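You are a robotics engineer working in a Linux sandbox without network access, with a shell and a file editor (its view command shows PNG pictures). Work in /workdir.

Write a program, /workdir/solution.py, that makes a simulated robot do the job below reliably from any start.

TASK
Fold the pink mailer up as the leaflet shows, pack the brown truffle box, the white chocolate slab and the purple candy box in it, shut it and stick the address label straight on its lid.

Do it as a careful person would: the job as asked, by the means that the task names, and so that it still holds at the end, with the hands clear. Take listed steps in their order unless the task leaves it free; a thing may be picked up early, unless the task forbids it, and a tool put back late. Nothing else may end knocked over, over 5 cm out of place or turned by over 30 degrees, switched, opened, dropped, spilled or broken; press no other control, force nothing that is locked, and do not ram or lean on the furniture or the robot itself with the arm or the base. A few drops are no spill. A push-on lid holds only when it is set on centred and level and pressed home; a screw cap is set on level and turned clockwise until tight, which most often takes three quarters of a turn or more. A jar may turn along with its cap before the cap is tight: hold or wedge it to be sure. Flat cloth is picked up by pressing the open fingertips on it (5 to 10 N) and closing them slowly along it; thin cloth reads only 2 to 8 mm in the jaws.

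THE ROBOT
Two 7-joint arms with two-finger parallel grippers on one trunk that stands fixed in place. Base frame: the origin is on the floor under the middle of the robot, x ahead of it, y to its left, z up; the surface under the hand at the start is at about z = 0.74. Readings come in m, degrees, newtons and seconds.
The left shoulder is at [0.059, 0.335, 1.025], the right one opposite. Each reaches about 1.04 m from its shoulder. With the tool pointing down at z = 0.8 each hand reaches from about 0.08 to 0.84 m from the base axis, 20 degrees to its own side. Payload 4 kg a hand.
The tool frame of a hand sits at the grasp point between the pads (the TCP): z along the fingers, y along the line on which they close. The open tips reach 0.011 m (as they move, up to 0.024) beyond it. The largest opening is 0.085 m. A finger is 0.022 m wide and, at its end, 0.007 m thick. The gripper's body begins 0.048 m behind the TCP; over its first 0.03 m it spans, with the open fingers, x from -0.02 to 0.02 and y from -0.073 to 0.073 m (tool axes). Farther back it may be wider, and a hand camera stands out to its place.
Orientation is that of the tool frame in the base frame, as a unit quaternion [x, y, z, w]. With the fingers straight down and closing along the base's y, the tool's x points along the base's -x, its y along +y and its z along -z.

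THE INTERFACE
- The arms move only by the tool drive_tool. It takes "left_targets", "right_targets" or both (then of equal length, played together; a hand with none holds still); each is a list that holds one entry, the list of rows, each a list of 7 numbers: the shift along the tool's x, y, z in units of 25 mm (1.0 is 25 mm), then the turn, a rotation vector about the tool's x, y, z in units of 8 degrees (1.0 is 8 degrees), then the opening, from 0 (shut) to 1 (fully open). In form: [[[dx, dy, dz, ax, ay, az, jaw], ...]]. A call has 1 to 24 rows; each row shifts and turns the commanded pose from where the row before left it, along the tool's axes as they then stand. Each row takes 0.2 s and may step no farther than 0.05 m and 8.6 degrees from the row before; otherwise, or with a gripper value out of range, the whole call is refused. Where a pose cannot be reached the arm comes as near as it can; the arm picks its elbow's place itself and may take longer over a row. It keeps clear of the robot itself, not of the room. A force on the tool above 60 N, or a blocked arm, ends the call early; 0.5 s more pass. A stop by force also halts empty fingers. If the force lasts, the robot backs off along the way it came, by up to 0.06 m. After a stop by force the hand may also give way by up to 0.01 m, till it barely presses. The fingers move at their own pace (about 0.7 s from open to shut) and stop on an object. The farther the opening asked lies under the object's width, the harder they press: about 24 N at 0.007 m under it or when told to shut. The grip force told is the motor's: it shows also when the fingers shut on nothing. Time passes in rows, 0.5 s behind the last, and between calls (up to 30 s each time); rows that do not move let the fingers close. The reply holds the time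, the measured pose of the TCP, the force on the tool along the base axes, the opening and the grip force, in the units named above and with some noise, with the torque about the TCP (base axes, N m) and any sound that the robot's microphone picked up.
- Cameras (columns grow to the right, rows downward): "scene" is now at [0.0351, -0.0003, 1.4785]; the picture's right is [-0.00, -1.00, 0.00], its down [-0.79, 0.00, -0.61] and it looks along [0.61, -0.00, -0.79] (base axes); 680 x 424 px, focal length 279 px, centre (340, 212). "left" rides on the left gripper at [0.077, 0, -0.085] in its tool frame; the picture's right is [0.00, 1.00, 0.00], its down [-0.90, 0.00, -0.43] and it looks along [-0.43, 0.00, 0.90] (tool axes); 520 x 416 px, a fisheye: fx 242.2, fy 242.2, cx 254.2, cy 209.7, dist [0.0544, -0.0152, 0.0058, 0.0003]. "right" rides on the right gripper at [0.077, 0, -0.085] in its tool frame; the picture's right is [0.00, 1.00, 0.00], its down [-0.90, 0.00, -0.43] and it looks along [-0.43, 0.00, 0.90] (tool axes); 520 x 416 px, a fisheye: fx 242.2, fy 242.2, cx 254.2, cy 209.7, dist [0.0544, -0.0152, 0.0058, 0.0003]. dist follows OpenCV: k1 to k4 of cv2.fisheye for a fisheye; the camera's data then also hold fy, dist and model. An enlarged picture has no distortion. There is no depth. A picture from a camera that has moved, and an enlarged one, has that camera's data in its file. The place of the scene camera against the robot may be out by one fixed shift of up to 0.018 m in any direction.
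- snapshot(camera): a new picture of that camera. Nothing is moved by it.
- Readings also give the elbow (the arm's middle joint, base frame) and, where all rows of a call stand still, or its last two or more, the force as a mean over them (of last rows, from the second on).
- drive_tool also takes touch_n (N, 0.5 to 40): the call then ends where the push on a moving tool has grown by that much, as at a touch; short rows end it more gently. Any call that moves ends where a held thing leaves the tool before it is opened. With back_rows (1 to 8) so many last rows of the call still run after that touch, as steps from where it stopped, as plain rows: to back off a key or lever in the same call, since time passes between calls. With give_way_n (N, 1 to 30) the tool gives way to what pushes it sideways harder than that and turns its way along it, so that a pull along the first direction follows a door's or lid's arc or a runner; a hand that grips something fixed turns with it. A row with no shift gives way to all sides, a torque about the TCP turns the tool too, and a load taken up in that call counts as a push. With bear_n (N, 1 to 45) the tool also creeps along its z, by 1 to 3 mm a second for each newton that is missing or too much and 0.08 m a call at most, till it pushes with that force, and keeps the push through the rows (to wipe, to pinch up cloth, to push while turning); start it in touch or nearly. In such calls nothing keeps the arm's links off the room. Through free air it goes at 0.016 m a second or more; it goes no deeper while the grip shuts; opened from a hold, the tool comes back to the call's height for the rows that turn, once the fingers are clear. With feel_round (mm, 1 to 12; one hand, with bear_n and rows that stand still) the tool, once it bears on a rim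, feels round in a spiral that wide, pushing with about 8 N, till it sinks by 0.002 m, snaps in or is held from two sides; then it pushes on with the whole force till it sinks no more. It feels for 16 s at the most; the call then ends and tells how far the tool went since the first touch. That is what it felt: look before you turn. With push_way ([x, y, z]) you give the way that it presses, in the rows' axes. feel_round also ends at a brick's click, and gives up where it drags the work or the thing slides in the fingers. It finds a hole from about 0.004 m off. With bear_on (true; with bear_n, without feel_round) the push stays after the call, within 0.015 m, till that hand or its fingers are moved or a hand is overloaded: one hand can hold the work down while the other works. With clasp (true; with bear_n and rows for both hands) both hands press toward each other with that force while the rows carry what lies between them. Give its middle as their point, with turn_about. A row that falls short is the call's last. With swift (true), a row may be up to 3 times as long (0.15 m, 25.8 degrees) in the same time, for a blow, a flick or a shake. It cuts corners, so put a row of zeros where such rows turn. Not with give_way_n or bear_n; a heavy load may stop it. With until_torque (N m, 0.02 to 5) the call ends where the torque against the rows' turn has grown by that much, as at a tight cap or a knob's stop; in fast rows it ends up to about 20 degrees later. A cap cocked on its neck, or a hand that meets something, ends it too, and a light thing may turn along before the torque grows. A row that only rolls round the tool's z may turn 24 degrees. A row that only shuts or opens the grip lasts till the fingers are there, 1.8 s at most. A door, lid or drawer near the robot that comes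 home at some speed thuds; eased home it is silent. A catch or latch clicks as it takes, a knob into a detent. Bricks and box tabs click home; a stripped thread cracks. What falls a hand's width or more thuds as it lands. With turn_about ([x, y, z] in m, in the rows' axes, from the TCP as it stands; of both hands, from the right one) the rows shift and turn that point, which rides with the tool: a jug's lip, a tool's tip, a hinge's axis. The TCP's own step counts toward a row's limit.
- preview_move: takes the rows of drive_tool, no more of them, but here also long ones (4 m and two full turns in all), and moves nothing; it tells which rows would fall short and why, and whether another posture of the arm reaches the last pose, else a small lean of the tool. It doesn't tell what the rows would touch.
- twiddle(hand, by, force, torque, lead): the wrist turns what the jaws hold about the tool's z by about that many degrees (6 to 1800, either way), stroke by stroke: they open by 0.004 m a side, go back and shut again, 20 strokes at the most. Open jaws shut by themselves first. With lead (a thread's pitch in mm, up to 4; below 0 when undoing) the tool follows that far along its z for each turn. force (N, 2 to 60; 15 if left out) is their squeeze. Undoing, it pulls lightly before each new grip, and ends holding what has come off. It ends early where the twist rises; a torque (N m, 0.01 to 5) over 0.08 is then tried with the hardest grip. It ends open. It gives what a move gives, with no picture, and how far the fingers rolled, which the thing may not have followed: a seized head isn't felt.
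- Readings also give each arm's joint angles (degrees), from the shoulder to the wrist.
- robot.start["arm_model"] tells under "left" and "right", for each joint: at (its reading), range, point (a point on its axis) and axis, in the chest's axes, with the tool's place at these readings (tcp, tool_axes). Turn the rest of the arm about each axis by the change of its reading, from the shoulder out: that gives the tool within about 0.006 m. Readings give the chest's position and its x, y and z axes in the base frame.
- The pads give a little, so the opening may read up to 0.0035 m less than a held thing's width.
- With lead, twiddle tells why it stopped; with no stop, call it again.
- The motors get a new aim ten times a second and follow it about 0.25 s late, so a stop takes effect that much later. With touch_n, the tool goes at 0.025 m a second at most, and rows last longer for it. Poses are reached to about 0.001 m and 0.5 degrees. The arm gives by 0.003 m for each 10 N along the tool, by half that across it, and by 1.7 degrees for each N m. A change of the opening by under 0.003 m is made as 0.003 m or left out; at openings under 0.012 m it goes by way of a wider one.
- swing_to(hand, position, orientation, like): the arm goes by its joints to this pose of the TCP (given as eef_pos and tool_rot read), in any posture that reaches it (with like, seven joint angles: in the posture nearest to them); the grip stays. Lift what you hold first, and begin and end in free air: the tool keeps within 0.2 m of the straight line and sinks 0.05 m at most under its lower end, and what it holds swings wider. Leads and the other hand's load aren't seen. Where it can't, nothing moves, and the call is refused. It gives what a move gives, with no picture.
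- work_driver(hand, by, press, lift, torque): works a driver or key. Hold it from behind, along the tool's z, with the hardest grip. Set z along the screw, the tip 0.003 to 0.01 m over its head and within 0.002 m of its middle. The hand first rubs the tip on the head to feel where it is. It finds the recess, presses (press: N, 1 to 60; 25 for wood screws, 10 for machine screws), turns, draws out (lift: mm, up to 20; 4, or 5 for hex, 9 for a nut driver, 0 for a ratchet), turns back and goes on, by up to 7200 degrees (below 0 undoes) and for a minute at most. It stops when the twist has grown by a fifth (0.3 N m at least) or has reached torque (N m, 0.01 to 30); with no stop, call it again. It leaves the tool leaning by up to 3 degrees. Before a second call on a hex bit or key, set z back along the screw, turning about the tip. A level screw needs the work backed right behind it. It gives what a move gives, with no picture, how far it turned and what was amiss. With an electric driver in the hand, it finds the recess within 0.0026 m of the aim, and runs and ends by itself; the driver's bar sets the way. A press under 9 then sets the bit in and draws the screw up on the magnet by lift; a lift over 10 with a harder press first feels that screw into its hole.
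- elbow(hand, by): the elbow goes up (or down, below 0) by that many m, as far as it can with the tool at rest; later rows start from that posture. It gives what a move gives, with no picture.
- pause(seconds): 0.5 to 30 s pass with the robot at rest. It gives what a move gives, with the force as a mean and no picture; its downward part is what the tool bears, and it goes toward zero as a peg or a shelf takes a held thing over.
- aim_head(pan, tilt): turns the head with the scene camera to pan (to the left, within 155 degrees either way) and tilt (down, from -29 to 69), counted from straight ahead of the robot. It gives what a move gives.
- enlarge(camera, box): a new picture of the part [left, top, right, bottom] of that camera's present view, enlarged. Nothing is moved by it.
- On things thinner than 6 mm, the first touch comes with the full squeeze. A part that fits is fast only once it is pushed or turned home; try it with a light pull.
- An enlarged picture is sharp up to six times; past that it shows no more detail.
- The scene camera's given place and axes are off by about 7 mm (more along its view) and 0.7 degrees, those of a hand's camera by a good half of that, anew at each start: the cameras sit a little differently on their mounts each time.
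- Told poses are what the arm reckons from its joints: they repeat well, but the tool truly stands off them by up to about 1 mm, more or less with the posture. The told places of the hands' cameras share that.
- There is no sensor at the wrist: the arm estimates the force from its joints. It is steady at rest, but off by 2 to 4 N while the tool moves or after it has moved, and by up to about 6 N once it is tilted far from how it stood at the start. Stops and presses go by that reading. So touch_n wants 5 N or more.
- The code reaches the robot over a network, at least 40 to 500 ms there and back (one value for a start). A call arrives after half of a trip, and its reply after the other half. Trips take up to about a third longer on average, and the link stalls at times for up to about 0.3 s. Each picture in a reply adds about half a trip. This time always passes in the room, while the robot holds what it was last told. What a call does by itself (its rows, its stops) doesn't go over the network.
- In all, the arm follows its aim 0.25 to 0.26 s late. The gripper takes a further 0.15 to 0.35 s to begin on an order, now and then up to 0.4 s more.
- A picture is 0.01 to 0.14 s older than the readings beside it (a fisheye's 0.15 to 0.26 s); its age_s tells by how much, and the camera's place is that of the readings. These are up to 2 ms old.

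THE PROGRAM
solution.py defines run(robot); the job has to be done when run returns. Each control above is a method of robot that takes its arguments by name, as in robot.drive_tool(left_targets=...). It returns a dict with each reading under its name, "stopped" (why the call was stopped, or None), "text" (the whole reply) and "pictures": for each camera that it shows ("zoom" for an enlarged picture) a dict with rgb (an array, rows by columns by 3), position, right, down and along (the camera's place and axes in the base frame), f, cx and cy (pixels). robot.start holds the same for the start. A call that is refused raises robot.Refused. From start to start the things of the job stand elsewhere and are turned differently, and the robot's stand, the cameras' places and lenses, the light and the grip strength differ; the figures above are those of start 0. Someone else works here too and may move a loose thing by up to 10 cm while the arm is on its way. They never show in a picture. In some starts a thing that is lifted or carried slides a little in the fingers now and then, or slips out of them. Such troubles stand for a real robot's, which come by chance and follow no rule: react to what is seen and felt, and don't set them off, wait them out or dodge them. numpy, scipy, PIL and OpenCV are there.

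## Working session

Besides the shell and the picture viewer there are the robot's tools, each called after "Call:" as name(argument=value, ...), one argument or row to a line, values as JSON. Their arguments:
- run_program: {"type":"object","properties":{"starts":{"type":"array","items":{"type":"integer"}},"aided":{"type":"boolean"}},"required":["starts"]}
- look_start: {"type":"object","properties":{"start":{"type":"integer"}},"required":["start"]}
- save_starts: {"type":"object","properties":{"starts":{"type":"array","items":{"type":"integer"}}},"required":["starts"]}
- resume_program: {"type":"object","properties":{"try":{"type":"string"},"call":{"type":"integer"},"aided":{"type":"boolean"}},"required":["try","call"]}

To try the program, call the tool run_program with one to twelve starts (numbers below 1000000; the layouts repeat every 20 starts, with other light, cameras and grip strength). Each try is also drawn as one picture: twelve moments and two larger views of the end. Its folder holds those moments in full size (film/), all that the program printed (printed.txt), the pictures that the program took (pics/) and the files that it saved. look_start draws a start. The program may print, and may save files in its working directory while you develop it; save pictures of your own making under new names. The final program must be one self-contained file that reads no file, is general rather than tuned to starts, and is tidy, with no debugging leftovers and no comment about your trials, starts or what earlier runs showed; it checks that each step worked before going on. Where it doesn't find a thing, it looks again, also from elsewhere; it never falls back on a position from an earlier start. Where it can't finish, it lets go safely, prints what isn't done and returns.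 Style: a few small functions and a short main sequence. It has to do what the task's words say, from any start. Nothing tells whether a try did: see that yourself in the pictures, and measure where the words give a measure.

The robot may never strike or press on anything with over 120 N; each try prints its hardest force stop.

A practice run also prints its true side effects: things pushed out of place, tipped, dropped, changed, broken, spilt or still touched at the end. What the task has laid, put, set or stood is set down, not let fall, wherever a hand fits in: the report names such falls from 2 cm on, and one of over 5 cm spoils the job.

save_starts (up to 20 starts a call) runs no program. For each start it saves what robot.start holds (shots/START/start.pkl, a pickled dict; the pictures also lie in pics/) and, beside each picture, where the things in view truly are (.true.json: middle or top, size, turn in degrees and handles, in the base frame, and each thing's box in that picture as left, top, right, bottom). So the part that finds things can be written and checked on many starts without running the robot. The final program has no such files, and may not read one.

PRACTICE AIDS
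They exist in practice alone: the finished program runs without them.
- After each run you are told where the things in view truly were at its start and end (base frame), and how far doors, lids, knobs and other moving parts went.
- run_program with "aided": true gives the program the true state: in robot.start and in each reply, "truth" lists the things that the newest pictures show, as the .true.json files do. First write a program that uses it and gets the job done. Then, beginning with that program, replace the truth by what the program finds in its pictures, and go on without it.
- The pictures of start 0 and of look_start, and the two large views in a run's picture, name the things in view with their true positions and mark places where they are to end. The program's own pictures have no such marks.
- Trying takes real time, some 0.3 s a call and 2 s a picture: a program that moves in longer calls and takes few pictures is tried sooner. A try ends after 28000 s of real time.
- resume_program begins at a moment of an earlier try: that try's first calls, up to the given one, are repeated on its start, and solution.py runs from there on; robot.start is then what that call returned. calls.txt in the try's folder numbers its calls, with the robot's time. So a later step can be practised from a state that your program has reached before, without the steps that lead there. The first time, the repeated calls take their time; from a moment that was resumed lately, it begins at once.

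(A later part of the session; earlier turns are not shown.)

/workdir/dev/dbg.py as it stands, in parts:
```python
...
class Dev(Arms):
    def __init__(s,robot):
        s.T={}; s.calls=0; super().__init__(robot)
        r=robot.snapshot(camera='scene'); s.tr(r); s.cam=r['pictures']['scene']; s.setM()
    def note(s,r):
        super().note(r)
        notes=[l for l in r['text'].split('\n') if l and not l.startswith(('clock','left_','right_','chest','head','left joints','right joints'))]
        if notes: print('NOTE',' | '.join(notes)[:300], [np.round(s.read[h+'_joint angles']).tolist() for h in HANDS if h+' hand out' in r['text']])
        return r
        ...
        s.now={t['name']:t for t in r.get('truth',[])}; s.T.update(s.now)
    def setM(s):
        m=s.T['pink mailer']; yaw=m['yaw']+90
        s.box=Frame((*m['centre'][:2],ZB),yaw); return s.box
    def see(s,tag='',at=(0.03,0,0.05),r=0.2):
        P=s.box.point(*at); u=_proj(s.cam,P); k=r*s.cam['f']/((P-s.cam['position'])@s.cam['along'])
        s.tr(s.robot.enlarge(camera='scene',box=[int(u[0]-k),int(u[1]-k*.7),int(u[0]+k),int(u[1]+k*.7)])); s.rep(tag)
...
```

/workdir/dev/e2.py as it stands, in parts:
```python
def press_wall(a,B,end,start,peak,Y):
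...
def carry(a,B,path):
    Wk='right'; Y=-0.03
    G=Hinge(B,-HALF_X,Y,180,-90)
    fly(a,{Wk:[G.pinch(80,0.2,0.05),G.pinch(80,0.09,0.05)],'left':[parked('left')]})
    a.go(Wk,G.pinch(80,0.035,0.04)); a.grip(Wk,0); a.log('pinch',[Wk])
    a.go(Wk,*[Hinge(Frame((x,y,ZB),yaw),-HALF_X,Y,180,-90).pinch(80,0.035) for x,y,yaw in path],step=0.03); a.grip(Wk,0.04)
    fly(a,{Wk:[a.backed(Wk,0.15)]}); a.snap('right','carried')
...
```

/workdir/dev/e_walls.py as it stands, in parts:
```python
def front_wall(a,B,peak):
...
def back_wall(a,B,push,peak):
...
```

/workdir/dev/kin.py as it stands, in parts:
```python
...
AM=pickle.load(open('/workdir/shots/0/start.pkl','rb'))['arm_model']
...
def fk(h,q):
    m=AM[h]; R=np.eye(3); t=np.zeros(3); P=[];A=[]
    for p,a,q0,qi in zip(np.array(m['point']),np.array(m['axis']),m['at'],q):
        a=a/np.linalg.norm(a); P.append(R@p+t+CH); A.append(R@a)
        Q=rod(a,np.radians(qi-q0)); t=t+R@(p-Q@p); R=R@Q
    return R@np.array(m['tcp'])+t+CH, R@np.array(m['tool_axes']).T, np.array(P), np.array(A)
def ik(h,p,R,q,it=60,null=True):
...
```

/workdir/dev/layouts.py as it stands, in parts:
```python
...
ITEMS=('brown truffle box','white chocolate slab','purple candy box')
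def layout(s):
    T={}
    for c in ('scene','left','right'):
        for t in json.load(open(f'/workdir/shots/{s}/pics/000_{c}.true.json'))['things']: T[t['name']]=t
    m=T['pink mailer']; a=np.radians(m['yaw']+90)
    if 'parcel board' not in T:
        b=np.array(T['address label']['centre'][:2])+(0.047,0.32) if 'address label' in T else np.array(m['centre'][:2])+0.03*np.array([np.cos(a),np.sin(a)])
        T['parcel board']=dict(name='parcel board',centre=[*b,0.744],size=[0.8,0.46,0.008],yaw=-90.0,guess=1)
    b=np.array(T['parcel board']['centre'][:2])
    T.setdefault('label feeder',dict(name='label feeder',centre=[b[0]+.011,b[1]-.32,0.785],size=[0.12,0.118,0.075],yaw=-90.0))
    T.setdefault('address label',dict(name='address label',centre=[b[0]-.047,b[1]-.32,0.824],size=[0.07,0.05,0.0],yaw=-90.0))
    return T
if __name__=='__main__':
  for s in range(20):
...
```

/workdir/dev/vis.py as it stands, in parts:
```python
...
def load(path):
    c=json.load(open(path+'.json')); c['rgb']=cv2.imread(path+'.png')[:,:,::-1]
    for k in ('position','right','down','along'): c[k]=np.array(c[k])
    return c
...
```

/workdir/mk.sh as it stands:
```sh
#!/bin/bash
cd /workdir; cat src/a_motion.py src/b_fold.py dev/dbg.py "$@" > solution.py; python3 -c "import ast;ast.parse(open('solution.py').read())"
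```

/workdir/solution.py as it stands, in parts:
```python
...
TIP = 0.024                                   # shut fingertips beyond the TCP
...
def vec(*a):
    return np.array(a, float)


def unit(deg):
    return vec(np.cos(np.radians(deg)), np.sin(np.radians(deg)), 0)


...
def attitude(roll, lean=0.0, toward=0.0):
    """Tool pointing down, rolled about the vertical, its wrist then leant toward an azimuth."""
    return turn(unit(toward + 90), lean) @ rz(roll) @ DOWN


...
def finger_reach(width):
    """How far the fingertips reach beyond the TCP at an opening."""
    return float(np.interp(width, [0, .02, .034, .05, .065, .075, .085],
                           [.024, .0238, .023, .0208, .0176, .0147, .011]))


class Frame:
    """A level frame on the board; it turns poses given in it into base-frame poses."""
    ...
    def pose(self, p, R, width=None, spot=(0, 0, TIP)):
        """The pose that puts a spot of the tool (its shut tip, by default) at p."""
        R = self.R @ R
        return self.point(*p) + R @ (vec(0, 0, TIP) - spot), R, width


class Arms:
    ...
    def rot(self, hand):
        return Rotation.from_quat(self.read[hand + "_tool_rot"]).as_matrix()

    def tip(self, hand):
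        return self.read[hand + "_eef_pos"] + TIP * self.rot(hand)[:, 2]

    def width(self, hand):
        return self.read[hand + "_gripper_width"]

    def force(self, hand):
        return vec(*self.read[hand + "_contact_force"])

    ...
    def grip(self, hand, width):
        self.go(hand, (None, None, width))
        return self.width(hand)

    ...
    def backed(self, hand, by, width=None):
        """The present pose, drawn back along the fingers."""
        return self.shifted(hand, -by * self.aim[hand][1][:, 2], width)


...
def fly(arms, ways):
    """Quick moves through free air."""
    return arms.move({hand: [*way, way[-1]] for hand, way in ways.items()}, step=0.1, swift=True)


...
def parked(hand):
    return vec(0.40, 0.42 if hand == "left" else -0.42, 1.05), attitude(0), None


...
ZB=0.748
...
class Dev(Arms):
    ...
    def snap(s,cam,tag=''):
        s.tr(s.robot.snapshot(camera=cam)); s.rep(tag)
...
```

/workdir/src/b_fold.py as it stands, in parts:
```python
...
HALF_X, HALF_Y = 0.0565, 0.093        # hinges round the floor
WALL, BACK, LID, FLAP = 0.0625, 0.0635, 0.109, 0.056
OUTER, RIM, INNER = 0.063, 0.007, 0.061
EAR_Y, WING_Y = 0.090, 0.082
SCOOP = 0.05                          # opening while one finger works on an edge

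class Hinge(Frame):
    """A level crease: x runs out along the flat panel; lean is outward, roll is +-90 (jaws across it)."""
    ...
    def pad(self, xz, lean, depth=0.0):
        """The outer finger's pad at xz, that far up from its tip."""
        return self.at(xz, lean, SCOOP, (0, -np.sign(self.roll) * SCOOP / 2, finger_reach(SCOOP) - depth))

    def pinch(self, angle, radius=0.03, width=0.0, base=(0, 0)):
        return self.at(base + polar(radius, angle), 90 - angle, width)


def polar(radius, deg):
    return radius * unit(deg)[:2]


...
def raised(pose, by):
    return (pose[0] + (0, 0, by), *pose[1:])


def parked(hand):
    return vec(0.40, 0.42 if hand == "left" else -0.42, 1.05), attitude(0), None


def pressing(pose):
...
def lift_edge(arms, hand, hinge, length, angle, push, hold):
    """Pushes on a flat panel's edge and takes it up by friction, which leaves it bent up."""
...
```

```bash
cd /workdir; cat > dev/fake.py <<'EOF'
"""Offline stand-in for the robot: kinematics, clearances, time. usage: python3 dev/fake.py starts [-v]"""
import sys,pickle,inspect,importlib.util,numpy as np
sys.path.insert(0,'/workdir/dev')
from scipy.spatial.transform import Rotation as Rot
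import kin
from layouts import layout,ITEMS
V=lambda *a:np.array(a,float)
def rz(d): return Rot.from_euler('z',d,degrees=True).as_matrix()
def ry(d): return Rot.from_euler('y',d,degrees=True).as_matrix()
def ext(w): return float(np.interp(w,[0,.02,.034,.05,.065,.075,.085],[.024,.0238,.023,.0208,.0176,.0147,.011]))
_c={}
def hand_boxes(w):
    k=round(w,3)
    if k in _c: return _c[k]
    e=ext(w); f=w/0.085; B=[]
    def box(n,x0,x1,y0,y1,z0,z1): B.append((n,V((x0+x1)/2,(y0+y1)/2,(z0+z1)/2),np.eye(3),np.abs(V(x1-x0,y1-y0,z1-z0))/2))
    def link(hx,a,b,r):
        d=V(0,b[0]-a[0],b[1]-a[1]); L=np.linalg.norm(d); d/=L; x=V(1,0,0)
        B.append(('link',V(0,(a[0]+b[0])/2,(a[1]+b[1])/2),np.stack([x,np.cross(d,x),d],1),V(hx,r,L/2+r)))
    for s in (1,-1):
        box('tip',-.011,.011,s*w/2,s*(w/2+.0065),e-.0375,e); box('tip',-.008,.008,s*w/2,s*(w/2+.0125),e-.04,e-.007)
        box('knuckle',-.014,.014,s*(w/2+.002),s*(w/2+.028),e-.054,e-.04)
        k2=(s*(.056+.009*f**.6),-.063-.025*f)
        link(.014,(s*(w/2+.024),e-.049),k2,.0065); link(.019,(s*(w/2+.0075),e-.044),(s*.013,-.079),.006); link(.008,k2,(s*.031,-.085),.007)
    box('palm',-.02,.02,-.04,.04,-.1,-.065); box('palm',-.015,.015,-.022,.022,-.07,-.049)
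    for a in (0,45):
        B.append(('body',V(0,0,-.15),rz(a),V(.034,.034,.05))); B.append(('wrist',V(0,0,-.28),rz(a),V(.04,.04,.08)))
    box('block',-.056,-.03,-.016,.016,-.121,-.083); box('cam',.06,.097,-.014,.014,-.117,-.083); box('cam',.03,.07,-.006,.006,-.127,-.1); box('cam',.03,.078,-.046,.046,-.17,-.135)
    _c[k]=([b[0] for b in B],np.array([b[1] for b in B]),np.array([b[2] for b in B]),np.array([b[3] for b in B])); return _c[k]
_g=np.array([(x,y,z) for x in (-1,0,1) for y in (-1,0,1) for z in (-1,-.5,0,.5,1) if max(abs(x),abs(y),abs(z))==1],float)
def world(p,R,w):
    n,c,Q,s=hand_boxes(w); return n,p+c@R.T,R@Q,s
def pts(B): n,c,Q,s=B; return c[:,None]+np.einsum('bij,bpj->bpi',Q,_g[None]*s[:,None])
def dist(B,P):
    """distance of every box to the nearest of the points"""
    n,c,Q,s=B; d=np.abs(np.einsum('bpi,bij->bpj',P[None]-c[:,None],Q))-s[:,None]
    return (np.linalg.norm(np.maximum(d,0),axis=2)+np.minimum(d.max(2),0)).min(1)
def one(c,size,yaw): return ['x'],V(*c)[None],rz(yaw)[None],V(*size)[None]/2
def gap(A,B):
    PA=pts(A); d=np.minimum(dist(A,pts(B).reshape(-1,3)),[dist(B,p).min() for p in PA]) if len(B[0])==1 else dist(A,pts(B).reshape(-1,3))
    i=d.argmin(); return d[i],A[0][i]
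def poly_pts(poly,h=0.006):
    import cv2
    poly=np.array(poly,np.float32); lo,hi=poly.min(0),poly.max(0)
    P=[(x,y) for x in np.arange(lo[0],hi[0],0.011) for y in np.arange(lo[1],hi[1],0.011) if cv2.pointPolygonTest(poly,(float(x),float(y)),False)>0]
    for a,b in zip(poly,np.roll(poly,-1,0)):
        P+=list(np.linspace(a,b,int(np.linalg.norm(b-a)/h)+2))
    return np.c_[np.array(P),np.zeros(len(P))]
def rect(l,w): return [(0,-w),(l,-w),(l,w),(0,w)]
# name: parent, origin in parent, outward azimuth in parent, outline (x outward)
PAN={'FW':(None,(-.0565,0),180,rect(.0625,.09)),'BW':(None,(.0565,0),0,rect(.0635,.09)),'L':('BW',(.0635,0),0,rect(.109,.082)),'TF':('L',(.109,0),0,[(0,-.078),(.04,-.078),(.056,-.062),(.056,.062),(.04,.078),(0,.078)])}
for c,s in (('L',1),('R',-1)):
    ear=lambda k:[(0,k*.0025),(.05,k*.0025),(.05,k*.0445),(.028,k*.058),(0,k*.0595)]
    PAN[c+'FE']=('FW',(0,-s*.09),-90*s,ear(s)); PAN[c+'BE']=('BW',(0,s*.09),90*s,ear(-s))
    PAN[c+'LW']=('L',(0,s*.082),90*s,[(0,-s*.002),(.035,-s*.022),(.053,-s*.048),(.053,-s*.084),(0,-s*.102)])
    PAN[c+'OW']=(None,(0,s*.093),90*s,rect(.063,.0565)); PAN[c+'WT']=(c+'OW',(.063,0),0,rect(.007,.054)); PAN[c+'IW']=(c+'WT',(.007,0),0,rect(.062,.052))
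PP={k:poly_pts(v[3]) for k,v in PAN.items()}
def panels(origin,yaw,ang):
    T={None:(V(*origin)+(0,0,.0015),rz(yaw))}; out={}
    for k,(par,o,az,_) in PAN.items():
        p,R=T[par]; T[k]=(p+R@V(*o,0),R@rz(az)@ry(-ang.get(k,0))); out[k]=T[k][0]+PP[k]@T[k][1].T
    return out
class Refused(Exception): pass
class Fake:
    Refused=Refused; fake=True
    def __init__(s,n,verbose=False):
        s.start=pickle.load(open(f'/workdir/shots/{n%20}/start.pkl','rb')); s.T=layout(n%20); s.v=verbose; s.n=n
        s.t=0; s.q={}; s.p={}; s.R={}; s.w={}; s.warn={}; s.pan={}; s.calls=0; s.off=set(); s.log=[]
        for h in ('left','right'):
            s.q[h]=V(*s.start[h+'_joint angles']); s.p[h]=V(*s.start[h+'_eef_pos']); s.R[h]=Rot.from_quat(s.start[h+'_tool_rot']).as_matrix(); s.w[h]=0.085
        s.obs={k:one(s.T[k]['centre'],np.maximum(s.T[k]['size'],.002),s.T[k]['yaw']) for k in (*ITEMS,'label feeder','address label')}
        b=s.T['parcel board']['centre']; s.obs['leaflet']=one((b[0]+.30,b[1]-.03,.89),(.04,.30,.3),0)
    def expect(s,box,ang,skip=()):
        s.pan={k:v for k,v in panels(box.origin,box.yaw,ang).items() if k not in skip}
    def where(s):
        f=[x for x in inspect.stack(0) if x.filename.endswith('solution.py') and x.function not in ('move','go','fly','grip','note','<listcomp>','run','<dictcomp>','<lambda>')]
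        return '/'.join(f'{x.function}:{x.lineno}' for x in f[::-1][-2:]) or 'run:%d'%[x for x in inspect.stack(0) if x.function=='run'][0].lineno
    def flag(s,w,key,val,lim):
        if val<lim: s.warn[w,key]=min(val,s.warn.get((w,key),9e9))
    def reply(s):
        r=dict(stopped=None,text='',clock=s.t,truth=list(s.T.values()),pictures={})
        for h in s.p:
            r.update({h+'_eef_pos':s.p[h].copy(),h+'_tool_rot':Rot.from_matrix(s.R[h]).as_quat(),h+'_contact_force':[0,0,0],h+'_moment':[0,0,0],h+'_gripper_width':max(s.w[h],.003),h+'_joint angles':s.q[h].copy()})
        return r
    def pause(s,seconds): s.t+=seconds+.2; return s.reply()
    def snapshot(s,camera): r=s.reply(); r['pictures']={camera:s.start['pictures'][camera]}; s.t+=.3; return r
    def enlarge(s,camera,box): return s.reply()
    def aim_head(s,pan,tilt): return s.reply()
    def check(s,w,hands):
        W={h:world(s.p[h],s.R[h],s.w[h]) for h in s.p}
        if np.linalg.norm(s.p['left']-s.p['right'])<.45:
            d,n=gap(W['left'],W['right']); d2,n2=gap(W['right'],W['left']); s.flag(w,f'hands {n}/{n2}',min(d,d2)*1000,8)
        J={h:kin.fk(h,s.q[h])[2] for h in s.p}
        seg=lambda h:np.vstack([np.linspace(J[h][3],J[h][5],8),np.linspace(J[h][5],J[h][6],4)])
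        s.flag(w,'arms',np.linalg.norm(seg('left')[:,None]-seg('right')[None],axis=2).min()*1000,135)
        for h in hands:
            q=s.q[h]; lo,hi=np.array(kin.AM[h]['range']).T; m=np.minimum(q-lo,hi-q)
            s.flag(w,f'{h} j{m.argmin()+1} margin',m.min(),4); s.flag(w,f'{h} j2',q[1],8); s.flag(w,f'{h} j4',q[3],20)
            s.flag(w,f'{h} elbow z',J[h][3][2]*1000,900)
            P=pts(W[h]); z=P[:,:,2].min(1); body=[i for i,n in enumerate(W[h][0]) if n!='tip']
            s.flag(w,f'{h} low',(z[body].min()-.751)*1000,3)
            for k,B in s.obs.items():
                if k not in s.off and np.linalg.norm(B[1][0]-s.p[h])<.4:
                    d,n=gap(W[h],B); s.flag(w,f'{h} {n}-{k}',d*1000,10)
            for k,Pp in s.pan.items():
                if np.linalg.norm(Pp.mean(0)-s.p[h])<.3:
                    d=dist(W[h],Pp)-.0015
                    if np.ptp(Pp[:,2])<.001 and Pp[0,2]<.752: d=d+9*np.array([n=='tip' for n in W[h][0]])
                    i=d.argmin(); s.flag(w,f'{h} {W[h][0][i]}-{k}',d[i]*1000,2.5)
    def drive_tool(s,left_targets=None,right_targets=None,swift=False,touch_n=None,**o):
        T={h:t[0] for h,t in (('left',left_targets),('right',right_targets)) if t}; w=s.where(); s.calls+=1
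        n=len(next(iter(T.values()))); assert 1<=n<=24 and all(len(t)==n for t in T.values())
        for i in range(n):
            dt=.2; moved=[]
            for h,t in T.items():
                r=V(*t[i]); d=r[:3]*.025; a=r[3:6]*8; k=3 if swift else 1
                assert np.linalg.norm(d)<=.05*k+1e-9 and np.linalg.norm(a)<=8.6*k and 0<=r[6]<=1,(w,r)
                if np.abs(r[:6]).max()<1e-9:
                    if abs(r[6]*.085-s.w[h])>1e-4 and n==1: dt=.9
                    if abs(r[6]*.085-s.w[h])<1e-4: continue
                moved.append(h)
                s.p[h]=s.p[h]+s.R[h]@d; s.R[h]=s.R[h]@Rot.from_rotvec(a,degrees=True).as_matrix(); s.w[h]=r[6]*.085
                q,e=kin.ik(h,s.p[h],s.R[h],s.q[h],it=25); s.flag(w,f'{h} IK',-e*1000,-2)
                dt=max(dt,np.abs(q-s.q[h]).max()/60); s.q[h]=q
                if touch_n: dt=max(dt,np.linalg.norm(d)/.025)
            s.t+=dt
            if moved: s.check(w,moved)
        s.t+=.7; s.log.append((w,s.t,{h:s.q[h].round().astype(int).tolist() for h in T}))
        if s.v: print(s.calls,'%.0f'%s.t,*s.log[-1][::2])
        return s.reply()
def go(n,verbose=False,path='/workdir/solution.py'):
    import io,contextlib
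    sp=importlib.util.spec_from_file_location('solution',path); m=importlib.util.module_from_spec(sp); sp.loader.exec_module(m)
    r=Fake(n,verbose)
    with contextlib.redirect_stdout(sys.stdout if verbose else io.StringIO()): m.run(r)
    return r
def _job(n):
    r=go(n,'-v' in sys.argv); return n,r.t,r.warn
if __name__=='__main__':
    import multiprocessing as mp
    starts=range(20) if sys.argv[1]=='all' else [int(x) for x in sys.argv[1].split(',')]
    with mp.Pool(2) as pool: res=pool.map(_job,starts,1) if len(starts)>1 else [_job(starts[0])]
    print('time',[int(t) for n,t,w in res]); A={}
    for n,t,w in res:
        for k,v in w.items(): A.setdefault(k,[]).append((v,n))
    for (w,k),l in A.items(): print(w,'|',k,'%.0f'%min(l)[0],[n for v,n in sorted(l)] if len(l)<len(res) else 'ALL')
EOF
python3 - <<'EOF'
s=open('/workdir/dev/dbg.py').read()
s=s.replace("""        s.T={}; s.calls=0; super().__init__(robot)""","""        s.T={}; s.calls=0; s.fake=hasattr(robot,'fake'); s.joints=[]; super().__init__(robot)""")
s=s.replace("""        notes=[l for l in r['text'].split('\\n') if l and not l.startswith(('clock',""","""        s.joints.append((r['clock'],r['left_joint angles'],r['right_joint angles']))
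        if not s.fake: open('joints.txt','a').write('%.1f %s %s\\n'%(r['clock'],np.round(r['left_joint angles']).astype(int).tolist(),np.round(r['right_joint angles']).astype(int).tolist()))
        notes=[l for l in r['text'].split('\\n') if l and not l.startswith(('stops so far','clock',""")
s=s.replace("""    def setM(s):
""","""    def setM(s,expect=None):
        if s.fake and hasattr(s,'box'):
            s.box=expect or s.box; return s.box
""")
s+='''
def _expect(s,skip='',**ang):
    s.ang={**getattr(s,'ang',{}),**ang}
    if s.fake: s.robot.expect(s.box,s.ang,skip.split())
Dev.expect=_expect
'''
open('/workdir/dev/dbg.py','w').write(s)
EOF
cat > dev/e3.py <<'EOF'
def run(robot):
    a=Dev(robot); B=a.box
    front_wall(a,B,142)
    back_wall(a,B,0.009,146)
    press_wall(a,B,-1,65,163,-0.02); B=a.setM()
    fly(a,{'left':[parked('left')]})
    press_wall(a,B,1,55,163,0.02); a.see('both'); B=a.setM()
    fly(a,{'left':[parked('left')],'right':[parked('right')]})
    carry(a,B,[(0.49,-0.02,60),(0.44,-0.03,25),(0.44,-0.04,5)]); a.see('carried')
EOF
./mk.sh dev/e_walls.py dev/e2.py dev/e3.py; time python3 dev/fake.py 9 -v | grep -v SEE | cut -c1-200
```

```text
1 6 front_wall:270 {'left': [27, 52, 10, 83, -60, 49, -69], 'right': [19, 46, 8, 86, -18, 48, -1]}
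2 8 front_wall:271/lift_edge:215 {'left': [26, 57, 8, 83, -63, 45, -63], 'right': [18, 49, 7, 87, -19, 44, 0]}
3 9 front_wall:271/lift_edge:217 {'right': [20, 49, 7, 86, -19, 44, -2]}
4 11 front_wall:271/lift_edge:219 {'right': [23, 46, 9, 83, -18, 50, -5]}
lifted False
lift t11 l [-10.0, -30.0, -8.0] F [0, 0, 0] w 3.0 r [-63.0, -30.0, 42.9] F [0, 0, 0] w 50.0
5 15 front_wall:272 {'right': [31, 49, 14, 79, -13, 54, -13]}
pinch t15 l [-10.0, -30.0, -8.0] F [0, 0, 0] w 3.0 r [-56.5, -30.0, 31.5] F [0, 0, 0] w 3.0
6 20 front_wall:274 {'left': [-61, 12, -56, 94, 10, 80, 175]}
7 23 front_wall:275 {'right': [48, 88, 33, 16, 7, 111, -35]}
142 t23 r [-32.9, -30.0, 18.0] F [0, 0, 0] w 3.0
8 25 front_wall:276 {'right': [31, 49, 14, 79, -13, 54, -13]}
9 27 front_wall:276 {'right': [31, 49, 14, 79, -13, 54, -13]}
10 28 front_wall:276 {'right': [31, 42, 16, 74, -12, 65, -15]}
11 33 back_wall:282 {'left': [-2, 40, -15, 101, 3, 38, -12], 'right': [66, 39, 9, 131, 109, 31, 13]}
12 34 back_wall:283/lift_edge:215 {'left': [-1, 44, -15, 102, 4, 34, -13], 'right': [63, 47, 5, 131, 119, 36, 0]}
13 36 back_wall:283/lift_edge:217 {'left': [1, 44, -14, 102, 4, 34, -14]}
14 38 back_wall:283/lift_edge:219 {'left': [2, 40, -15, 100, 3, 39, -16]}
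lifted False
lift t38 l [234.0, 30.0, 38.1] F [0, 0, 0] w 50.0 r [-0.0, 115.0, -8.0] F [0, 0, 0] w 3.0
15 41 back_wall:284 {'left': [-36, 59, -41, 101, -12, 36, 20]}
pinch t41 l [247.7, 30.0, 22.3] F [0, 0, 0] w 3.0 r [-0.0, 115.0, -8.0] F [0, 0, 0] w 3.0
16 45 back_wall:287 {'left': [41, 53, -11, 40, 18, 97, -48]}
swing t45 l [-1.2, 30.0, 192.0] F [0, 0, 0] w 3.0 r [-0.0, 115.0, -8.0] F [0, 0, 0] w 3.0
17 47 back_wall:288 {'left': [6, 32, -25, 84, -2, 59, -26]}
18 49 back_wall:288 {'left': [6, 32, -25, 84, -2, 59, -26]}
19 51 back_wall:291 {'left': [-45, 65, -38, 95, -34, 58, 44]}
20 56 back_wall:292 {'left': [15, 48, -14, 95, -35, 31, 6]}
peak t56 l [15.1, 30.0, 32.5] F [0, 0, 0] w 3.0 r [-0.0, 115.0, -8.0] F [0, 0, 0] w 3.0
21 59 back_wall:293 {'left': [-37, 58, -37, 100, -37, 49, 41]}
22 65 back_wall:294 {'left': [-72, 19, -77, 94, 19, 82, 174], 'right': [0, 6, 17, 96, -2, 79, 175]}
23 69 press_wall:307 {'left': [-82, -55, -128, 112, -23, 9, 135], 'right': [-18, 58, 8, 85, -60, 83, 58]}
24 70 press_wall:308 {'left': [-85, -60, -133, 112, -26, 4, 133], 'right': [-9, 61, 3, 90, -68, 71, 61]}
25 74 press_wall:309 {'right': [33, 50, 24, 87, -45, 51, 13]}
peak t74 l [-0.0, 115.0, -8.0] F [0, 0, 0] w 3.0 r [-9.3, -20.0, 18.0] F [0, 0, 0] w 3.0
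26 77 press_wall:310 {'right': [33, 50, 24, 87, -45, 51, 13]}
held t77 r [-9.3, -20.0, 18.0] F [0, 0, 0] w 3.0
27 79 press_wall:311 {'right': [-9, 49, 9, 90, -57, 74, 50]}
rest t79 r [-156.5, -20.0, 101.5] F [0, 0, 0] w 3.0
28 81 press_wall:312 {'left': [-75, -29, -115, 93, -14, 60, 139], 'right': [-5, 33, 19, 74, -38, 88, 29]}
29 83 run:332 {'left': [-73, 20, -78, 94, 20, 83, 173]}
30 88 press_wall:307 {'left': [-36, 62, -39, 99, -35, 46, 40], 'right': [62, 39, 2, 131, 108, 34, 15]}
31 89 press_wall:308 {'left': [-28, 72, -43, 99, -41, 32, 45], 'right': [60, 47, 0, 130, 117, 39, 3]}
32 92 press_wall:309 {'left': [31, 49, 1, 84, -23, 41, -14]}
peak t92 l [9.3, 20.0, 18.0] F [0, 0, 0] w 3.0 r [-0.0, 115.0, -8.0] F [0, 0, 0] w 3.0
33 95 press_wall:310 {'left': [31, 49, 1, 84, -23, 41, -14]}
held t95 l [9.3, 20.0, 18.0] F [0, 0, 0] w 3.0
34 98 press_wall:311 {'left': [-25, 50, -34, 101, -38, 42, 32]}
rest t98 l [156.5, 20.0, 101.5] F [0, 0, 0] w 3.0
35 101 press_wall:312 {'left': [-20, 27, -22, 86, -21, 70, 8], 'right': [46, 6, -13, 108, 22, 57, 110]}
36 105 run:334 {'left': [-72, 19, -76, 94, 19, 82, 174], 'right': [-6, 6, 11, 95, -1, 79, 175]}
37 109 carry:316 {'left': [-72, 19, -76, 94, 19, 82, 174], 'right': [29, 43, 23, 83, -30, 59, 5]}
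38 110 carry:317 {'right': [29, 47, 22, 85, -33, 52, 6]}
39 112 carry:317 {'right': [29, 47, 22, 85, -33, 52, 6]}
pinch t112 r [-62.6, -30.0, 36.0] F [0, 0, 0] w 3.0
40 115 carry:318 {'right': [79, 38, 51, 122, -50, 31, -79]}
41 117 carry:318 {'right': [79, 38, 51, 122, -50, 31, -79]}
42 118 carry:319 {'right': [103, 24, 77, 115, -24, 53, -101]}
time [118]
front_wall:272 | hands block/link 1 ALL
front_wall:274 | left IK -53 ALL
front_wall:274 | left j7 margin 0 ALL
front_wall:275 | right j4 16 ALL
back_wall:292 | left low -1 ALL
back_wall:294 | right j2 -4 ALL
back_wall:294 | right IK -116 ALL
back_wall:294 | right j7 margin 0 ALL
back_wall:294 | left j7 margin 1 ALL
press_wall:307 | right IK -19 ALL
press_wall:307 | right j7 margin 0 ALL
press_wall:307 | left j2 -55 ALL
press_wall:307 | right link-label feeder -6 ALL
press_wall:308 | left j2 -60 ALL
press_wall:308 | right link-label feeder -21 ALL
press_wall:308 | right body-address label 8 ALL
press_wall:308 | right body-label feeder -7 ALL
press_wall:309 | right body-label feeder -0 ALL
press_wall:312 | left j2 -56 ALL
run:332 | left j2 -18 ALL
run:332 | left j7 margin 2 ALL
press_wall:307 | right j2 7 ALL
press_wall:312 | right j2 6 ALL
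run:334 | right j2 -4 ALL
run:334 | right IK -112 ALL
run:334 | right j7 margin 0 ALL
run:334 | left j7 margin 1 ALL
carry:316 | right j7 margin 1 ALL
carry:316 | right j2 8 ALL
real	0m4.427s
user	0m3.971s
sys	0m0.179s
```

```bash
cd /workdir
python3 - <<'EOF'
s=open('/workdir/src/b_fold.py').read()
s=s.replace('''def parked(hand):
    return vec(0.40, 0.42 if hand == "left" else -0.42, 1.05), attitude(0), None
''','''def parked(hand):
    side = SIDE[hand]
    return vec(0.52, 0.40 * side, 0.97), attitude(135 * side), None
''')
s=s.replace('''SCOOP = 0.05 ''','''SIDE = {"left": 1, "right": -1}
SCOOP = 0.05 ''')
open('/workdir/src/b_fold.py','w').write(s)
EOF
cat > dev/f_walls.py <<'EOF'
def stay(pose,seconds): return [pose]*int(seconds/0.2)
def take_front(a,B):
    H,Wk='left','right'; Y=-0.03
    G=Hinge(B,-HALF_X,Y,180,-90); hold=B.pose((-0.005,Y,0),attitude(180,42,0),0)
    s=G.pad((WALL+0.007,0),8)
    a.expect('FW LFE RFE')
    fly(a,{H:[raised(hold,0.15),raised(hold,0.04)],Wk:[raised(s,0.15),raised(s,0.03)]})
    print('lifted',lift_edge(a,Wk,G,WALL,52,0.011,hold)); a.log('lift')
    a.go(Wk,G.pad((0.05,0.045),12),G.pad((0.068,0.03),16),G.pad((0.066,0.007),20),
      *[G.pad(polar(WALL-0.003,t),l,d) for t,l,d in ((22,20,.014),(32,20,.015),(44,18,.018),(58,14,.022),(70,14,.026))],G.pinch(76,0.034,0.02),*stay(G.pinch(76,0.034),0.6),step=0.02); a.log('pinch')
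    fly(a,{H:[a.backed(H,0.06),parked(H)]})
def set_front(a,B,peak):
    Wk='right'; G=Hinge(B,-HALF_X,-0.03,180,-90)
    low=lambda t:G.pinch(t,0.034,base=vec(0,-0.002))
    a.go(Wk,*[low(t) for t in np.linspace(90,peak,9)],*stay(low(peak),2.4)); a.log('peak',[Wk])
    a.go(Wk,*[G.pinch(t,0.034) for t in np.linspace(peak,90,8)[1:]],*stay(G.pinch(90,0.034,0.03),0.8),G.pinch(90,0.12,0.03)); a.log('rest',[Wk])
def back_wall(a,B,peak):
    H,Wk='right','left'; Y=0.03
    hold=B.pose((0,0.115,0),attitude(-90,40,90),0)
    G=Hinge(B,HALF_X+BACK+LID,Y,0,90); K=Hinge(B,HALF_X,Y,0,90)
    s=G.pad((FLAP+0.007,0),8)
    a.expect('TF L BW LLW RLW LBE RBE',FW=88)
    fly(a,{H:[B.pose((-0.06,0.1,0.13),attitude(-90,20,90),0),raised(hold,0.09),raised(hold,0.04)],Wk:[raised(s,0.12),raised(s,0.03)]})
    print('lifted',lift_edge(a,Wk,G,FLAP,50,0.009,hold)); a.log('lift')
    a.go(Wk,G.pad((0.046,0.04),16),G.pad((0.064,0.028),28),G.pad((0.062,0.006),40),
      *[G.pad(polar(FLAP-0.002,t),l,d) for t,l,d in ((22,40,.014),(32,40,.02))],G.pinch(48,0.028,0.02),*[G.pinch(48,0.028)]*3,step=0.02); a.log('pinch')
    pin=lambda b,l,f,w=0:K.pinch(b+l+f,0.028,w,polar(BACK,b)+polar(LID,b+l))
    a.go(Wk,*[pin(98*t,15*min(1,4*t),48-58*t) for t in np.linspace(0,1,13)[1:]],*stay(pin(98,15,-10),1)); a.log('swing')
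    a.go(Wk,*[pin(b,15,-10) for b in (88,78,68)],*stay(pin(68,15,-10,0.03),0.8))
    def Q(t,gap=0.0,r=0.05):
        lean=np.interp(t,[60,90,140,165],[66,52,28,12])
        return K.at(polar(r,t)+polar(np.interp(t,[90,160],[0.0075,0.004])+gap,t-90),lean,0,vec(0,0,TIP-np.interp(t,[90,160],[0.005,0.002])))
    a.expect('',BW=50,TF=28)
    fly(a,{Wk:[a.backed(Wk,0.05),K.at((0.23,0.2),45,0),K.at((0.17,0.095),66,0)]}); a.log('rest1',[Wk])
    a.go(Wk,Q(50,0.012))
    a.expect('TF L BW LLW RLW LBE RBE')
    a.go(Wk,*[Q(t) for t in np.linspace(56,peak,13)]); a.log('peak'); a.snap(Wk,'peak')
    a.go(Wk,*stay(Q(peak),2)); a.log('held',[Wk])
    a.go(Wk,*[Q(t) for t in np.linspace(peak,85,7)[1:]],K.at((0.1,0.1),52,0)); a.log('rest',[Wk])
    a.expect('',BW=92,L=-10)
    fly(a,{H:[a.backed(H,0.05),B.pose((-0.05,0.16,0.11),attitude(-90,20,90),0),B.pose((-0.1,0.05,0.12),attitude(-90,0,90),0)],Wk:[K.at((0.22,0.15),30,0),parked(Wk)]}); a.see('end')
def grasp(B,hand,lean=0,width=0,z=0.036,y=0.035):
    side=SIDE[hand]
    return B.pose((-HALF_X,y*side,z),attitude(-90*side,lean,90*side),width)
def carry(a,B,hand,path):
    a.expect('FW')
    fly(a,{hand:[B.pose((-HALF_X-0.02,0.035*SIDE[hand],0.11),attitude(-90*SIDE[hand]),0.03)]})
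    a.go(hand,grasp(B,hand,0,0.03,0.08),grasp(B,hand,0,0.03),*stay(grasp(B,hand),0.8)); a.log('pinch',[hand])
    if a.fake: a.robot.pan={}
    a.go(hand,*[grasp(Frame((x,y,ZB),yaw),hand) for x,y,yaw in path],step=0.03); a.log('carried',[hand])
    return a.setM(Frame((*path[-1][:2],ZB),path[-1][2]))
def hold_front(a,B,hand):
    a.expect('FW')
    a.go(hand,*stay(grasp(B,hand,0,0.02),0.6),grasp(B,hand,32,0.02,0.04),*stay(grasp(B,hand,32,0,0.04),0.8),grasp(B,hand,32,0,0.032)); a.log('hold',[hand])
def ear_way(B,side,end):
    base=vec(end*HALF_X,side*EAR_Y,0.028); out=vec(0,side,0); inward=vec(-end,0,0)
    def at(e,gap=0.0):
        c,s=unit(e)[:2]
        p=base+0.036*(c*out+s*inward)+(0.0015+0.011*abs(c)+0.0065*abs(s)+gap)*(s*out-c*inward)
        return B.pose(p,attitude(0,np.interp(e,[20,100],[48,22]) if end>0 else 20,90*side),0,(0,0,TIP-0.004))
    return at
def ears(a,B,side,peak=158):
    Wk='left' if side>0 else 'right'; c=Wk[0].upper()
    E={e:ear_way(B,side,e) for e in (-1,1)}
    s=E[-1](0,0.015)
    a.expect('FW')
    fly(a,{Wk:[B.pose((-0.09,0.2*side,0.15),attitude(0,20,90*side),0),raised(s,0.02),s]})
    for end in (-1,1):
        at=E[end]; n=c+'FB'[end>0]+'E'; a.expect('FW '+n)
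        a.go(Wk,*[at(e) for e in np.linspace(0,peak,9)],*stay(at(peak),2.4)); a.log('ear',[Wk])
        a.go(Wk,*[at(e) for e in (120,90,60)],B.pose((0,0.17*side,0.04),attitude(0,35,90*side),0))
        a.expect('FW',**{n:88})
        if end<0: a.go(Wk,B.pose((0.085,0.17*side,0.04),attitude(0,48,90*side),0),E[1](0,0.012))
    a.log('ears',[Wk]); a.snap(Wk,'ears')
def side_wall(a,B,side):
    Wk='left' if side>0 else 'right'; c=Wk[0].upper()
    X=-0.008
    G=Hinge(B,X,side*(HALF_Y+OUTER+RIM),90*side,-90*side); K=Hinge(B,X,side*HALF_Y,90*side,-90*side)
    s=G.pad((INNER+0.007,0),8)
    a.expect(f'FW {c}IW {c}WT {c}OW')
    a.go(Wk,raised(s,0.04),raised(s,0.02),step=0.045)
    print('lifted',lift_edge(a,Wk,G,INNER,50,0.009,None)); a.log('lift')
    a.go(Wk,G.pad((0.05,0.044),16),G.pad((0.07,0.028),28),G.pad((0.067,0.006),40),
         *[G.pad(polar(INNER-0.002,t),l,d) for t,l,d in ((18,40,.012),(32,40,.02))],G.pinch(48,0.033,0.02),*[G.pinch(48,0.033)]*3,step=0.02); a.log('pinch')
    pin=lambda o,phi,w=0:K.pinch(phi,0.033,w,polar(OUTER+RIM-0.004*min(1,o/30),o))
    a.go(Wk,*[pin(o,np.interp(o,[0,45,90],[48,93,110])) for o in np.linspace(0,90,11)[1:]],*stay(pin(90,110),1)); a.log('up')
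    a.go(Wk,*[pin(o,phi) for o,phi in ((75,100),(60,88))],*stay(pin(60,88,0.03),0.8)); a.go(Wk,a.backed(Wk,0.045),K.at((0.1,0.14),20,0)); a.log('rest',[Wk])
    def Q(t,gap=0.0,r=0.052):
        return K.at(polar(r,t)+polar(0.0075+gap,t-90),np.interp(t,[40,90],[52,20]),0,vec(0,0,TIP-0.005))
    a.expect('FW',**{c+'OW':50,c+'IW':18})
    a.go(Wk,K.at((0.12,0.07),45,0),Q(35,0.008))
    a.expect(f'FW {c}IW {c}WT {c}OW')
    a.go(Wk,*[Q(t) for t in (45,55,65,75,85,90)]); a.log('outer',[Wk])
    a.go(Wk,*[K.at((x,z),l,0) for x,z,l in ((0.004,0.075,20),(-0.008,0.088,15),(-0.025,0.088,10),(-0.04,0.075,5),(-0.044,0.064,0))],step=0.01); a.log('over',[Wk])
    a.see('over',at=(0,0.06*side,0.04),r=0.13)
    def astride(w,z): return K.at((0.0035-w/2,z),0,w,(0,0,finger_reach(w)))
    def inner(w,x,z): return K.at((x+w/2,z),0,w,(0,0,finger_reach(w)))
    a.go(Wk,*[inner(w,-0.042,0.072) for w in (0.015,0.03,0.048,0.048,0.048)])
    for w,z in ((0.046,0.055),(0.045,0.045),(0.043,0.035),(0.037,0.028),(0.03,0.023),(0.022,0.02)):
        a.go(Wk,astride(w,z),step=0.01); a.log('down',[Wk])
    a.snap(Wk,'down')
    a.go(Wk,*[K.at((-0.0035,0.02),0,w) for w in (0.014,0.006,0,0,0)]); a.log('squeeze',[Wk]); a.snap(Wk,'squeezed')
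    a.grip(Wk,0.03); a.go(Wk,K.at((-0.0035,0.11),0,0.03)); a.snap(Wk,'done'); a.see('done',r=0.15)
    a.expect('FW',**{c+'OW':90,c+'IW':90,c+'WT':90})
EOF
cat > dev/e4.py <<'EOF'
def run(robot):
    a=Dev(robot); B=a.box; bx,by=0.56,-0.02
    take_front(a,B); set_front(a,B,146); B=a.setM()
    back_wall(a,B,162); B=a.setM()
    B=carry(a,B,'right',[(0.49,by,60),(0.45,by-0.01,25),(0.44,by-0.03,0)])
    hold_front(a,B,'right'); B=a.setM()
    ears(a,B,1); B=a.setM()
    side_wall(a,B,1)
EOF
./mk.sh dev/f_walls.py dev/e4.py; time python3 dev/fake.py 9 | cut -c1-200; grep -n "" solution.py | sed -n '278,282p'
```

```text
time [132]
set_front:282 | right IK -31 ALL
set_front:282 | right j4 margin 0 ALL
set_front:282 | right j4 2 ALL
set_front:283 | right j6 margin 4 ALL
set_front:283 | right j4 14 ALL
back_wall:302 | left low -2 ALL
back_wall:302 | left link-L -4 ALL
ears:334 | left j7 margin 2 ALL
ears:337 | left link-LLW 1 ALL
ears:337 | left block-LLW -13 ALL
ears:337 | left body-L 1 ALL
ears:337 | left body-LLW -9 ALL
ears:338 | left block-LLW -12 ALL
side_wall:353 | left block-TF 1 ALL
side_wall:354 | left block-TF 1 ALL
side_wall:360 | left tip-LFE -0 ALL
side_wall:361 | left block-TF 1 ALL
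side_wall:369 | left tip-LFE -4 ALL
side_wall:369 | left tip-LBE 1 ALL
278:    fly(a,{H:[a.backed(H,0.06),parked(H)]})
279:def set_front(a,B,peak):
280:    Wk='right'; G=Hinge(B,-HALF_X,-0.03,180,-90)
281:    low=lambda t:G.pinch(t,0.034,base=vec(0,-0.002))
282:    a.go(Wk,*[low(t) for t in np.linspace(90,peak,9)],*stay(low(peak),2.4)); a.log('peak',[Wk])
real	0m5.897s
user	0m5.616s
sys	0m0.191s
```

```bash
cd /workdir; python3 - <<'EOF'
s=open('dev/f_walls.py').read()
s=s.replace("BW=50,TF=28","BW=56,TF=10")
s=s.replace("[66,52,28,12]","[63,52,28,12]").replace("a.go(Wk,Q(50,0.012))","a.go(Wk,Q(55,0.010))").replace("np.linspace(56,peak,13)","np.linspace(60,peak,13)")
s=s.replace("pin(98*t,15*min","pin(102*t,15*min").replace("stay(pin(98,15,-10),1)","stay(pin(102,15,-10),1)")
s=s.replace("""        return B.pose(p,attitude(0,np.interp(e,[20,100],[48,22]) if end>0 else 20,90*side),0,(0,0,TIP-0.004))""",
"""        lean,toward=(np.interp(e,[20,90,158],[48,34,32]),np.interp(e,[20,90,158],[90,112,145])) if end>0 else (20,90)
        return B.pose(p,attitude(8*side,lean,toward*side),0,(0,0,TIP-0.004))""")
s=s.replace("B.pose((-0.09,0.2*side,0.15),attitude(0,20,90*side),0)","B.pose((-0.09,0.2*side,0.13),attitude(20*side,20,90*side),0)")
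s+='''
def slide(a,B,path):
    a.go('right',*[Hinge(Frame((x,y,ZB),yaw),-HALF_X,-0.03,180,-90).pinch(85,0.034) for x,y,yaw in path],step=0.03)
    return a.setM(Frame((*path[-1][:2],ZB),path[-1][2]))
'''
open('dev/f_walls.py','w').write(s)
EOF
cat > dev/e4.py <<'EOF'
def run(robot):
    a=Dev(robot); B=a.box; bx,by=0.56,-0.02
    take_front(a,B); B=slide(a,B,[(0.49,by-0.05,90)]); set_front(a,B,146); B=a.setM()
    back_wall(a,B,162); B=a.setM()
    B=carry(a,B,'right',[(0.47,by-0.03,60),(0.45,by-0.02,25),(0.44,by-0.03,5)])
    hold_front(a,B,'right'); B=a.setM()
    ears(a,B,1); B=a.setM()
    side_wall(a,B,1)
EOF
./mk.sh dev/f_walls.py dev/e4.py; time python3 dev/fake.py 9 | cut -c1-200
```

```text
time [133]
back_wall:292 | left knuckle-white chocolate slab 4 ALL
back_wall:292 | left link-white chocolate slab 8 ALL
back_wall:295 | arms 119 ALL
back_wall:302 | left link-L -0 ALL
ears:338 | left link-LFE -3 ALL
ears:339 | left link-LFE -1 ALL
side_wall:361 | left tip-LFE -0 ALL
side_wall:370 | left tip-LFE -4 ALL
side_wall:370 | left tip-LBE 1 ALL
real	0m5.541s
user	0m5.593s
sys	0m0.079s
```

```bash
cd /workdir; python3 - <<'EOF'
s=open('dev/f_walls.py').read()
old=s[s.index("    s=E[-1](0,0.015)\n"):s.index("def side_wall")]
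new='''    a.expect('FW')
    fly(a,{Wk:[B.pose((0.06,0.2*side,0.11),attitude(20*side,35,90*side),0),B.pose((0.085,0.16*side,0.045),attitude(8*side,48,90*side),0)]})
    a.go(Wk,E[1](0,0.012))
    for end in (1,-1):
        at=E[end]; n=c+'FB'[end>0]+'E'; a.expect('FW '+n)
        a.go(Wk,*[at(e) for e in np.linspace(0,peak,9)],*stay(at(peak),2.4)); a.log('ear',[Wk])
        a.go(Wk,*[at(e) for e in (120,90,60)],B.pose((0,0.17*side,0.04),attitude(8*side,30,90*side),0))
        a.expect('FW',**{n:88})
        if end>0: a.go(Wk,B.pose((-0.085,0.17*side,0.035),attitude(8*side,20,90*side),0),E[-1](0,0.012))
    a.log('ears',[Wk]); a.snap(Wk,'ears')
'''
s=s.replace(old,new)
open('dev/f_walls.py','w').write(s)
EOF
./mk.sh dev/f_walls.py dev/e4.py; time python3 dev/fake.py 9 | cut -c1-200
```

```text
time [134]
back_wall:292 | left knuckle-white chocolate slab 4 ALL
back_wall:292 | left link-white chocolate slab 8 ALL
back_wall:295 | arms 119 ALL
back_wall:302 | left link-L -0 ALL
ears:334 | left j7 margin 1 ALL
side_wall:361 | left tip-LFE -0 ALL
side_wall:370 | left tip-LFE -4 ALL
side_wall:370 | left tip-LBE 1 ALL
real	0m5.568s
user	0m5.573s
sys	0m0.079s
```

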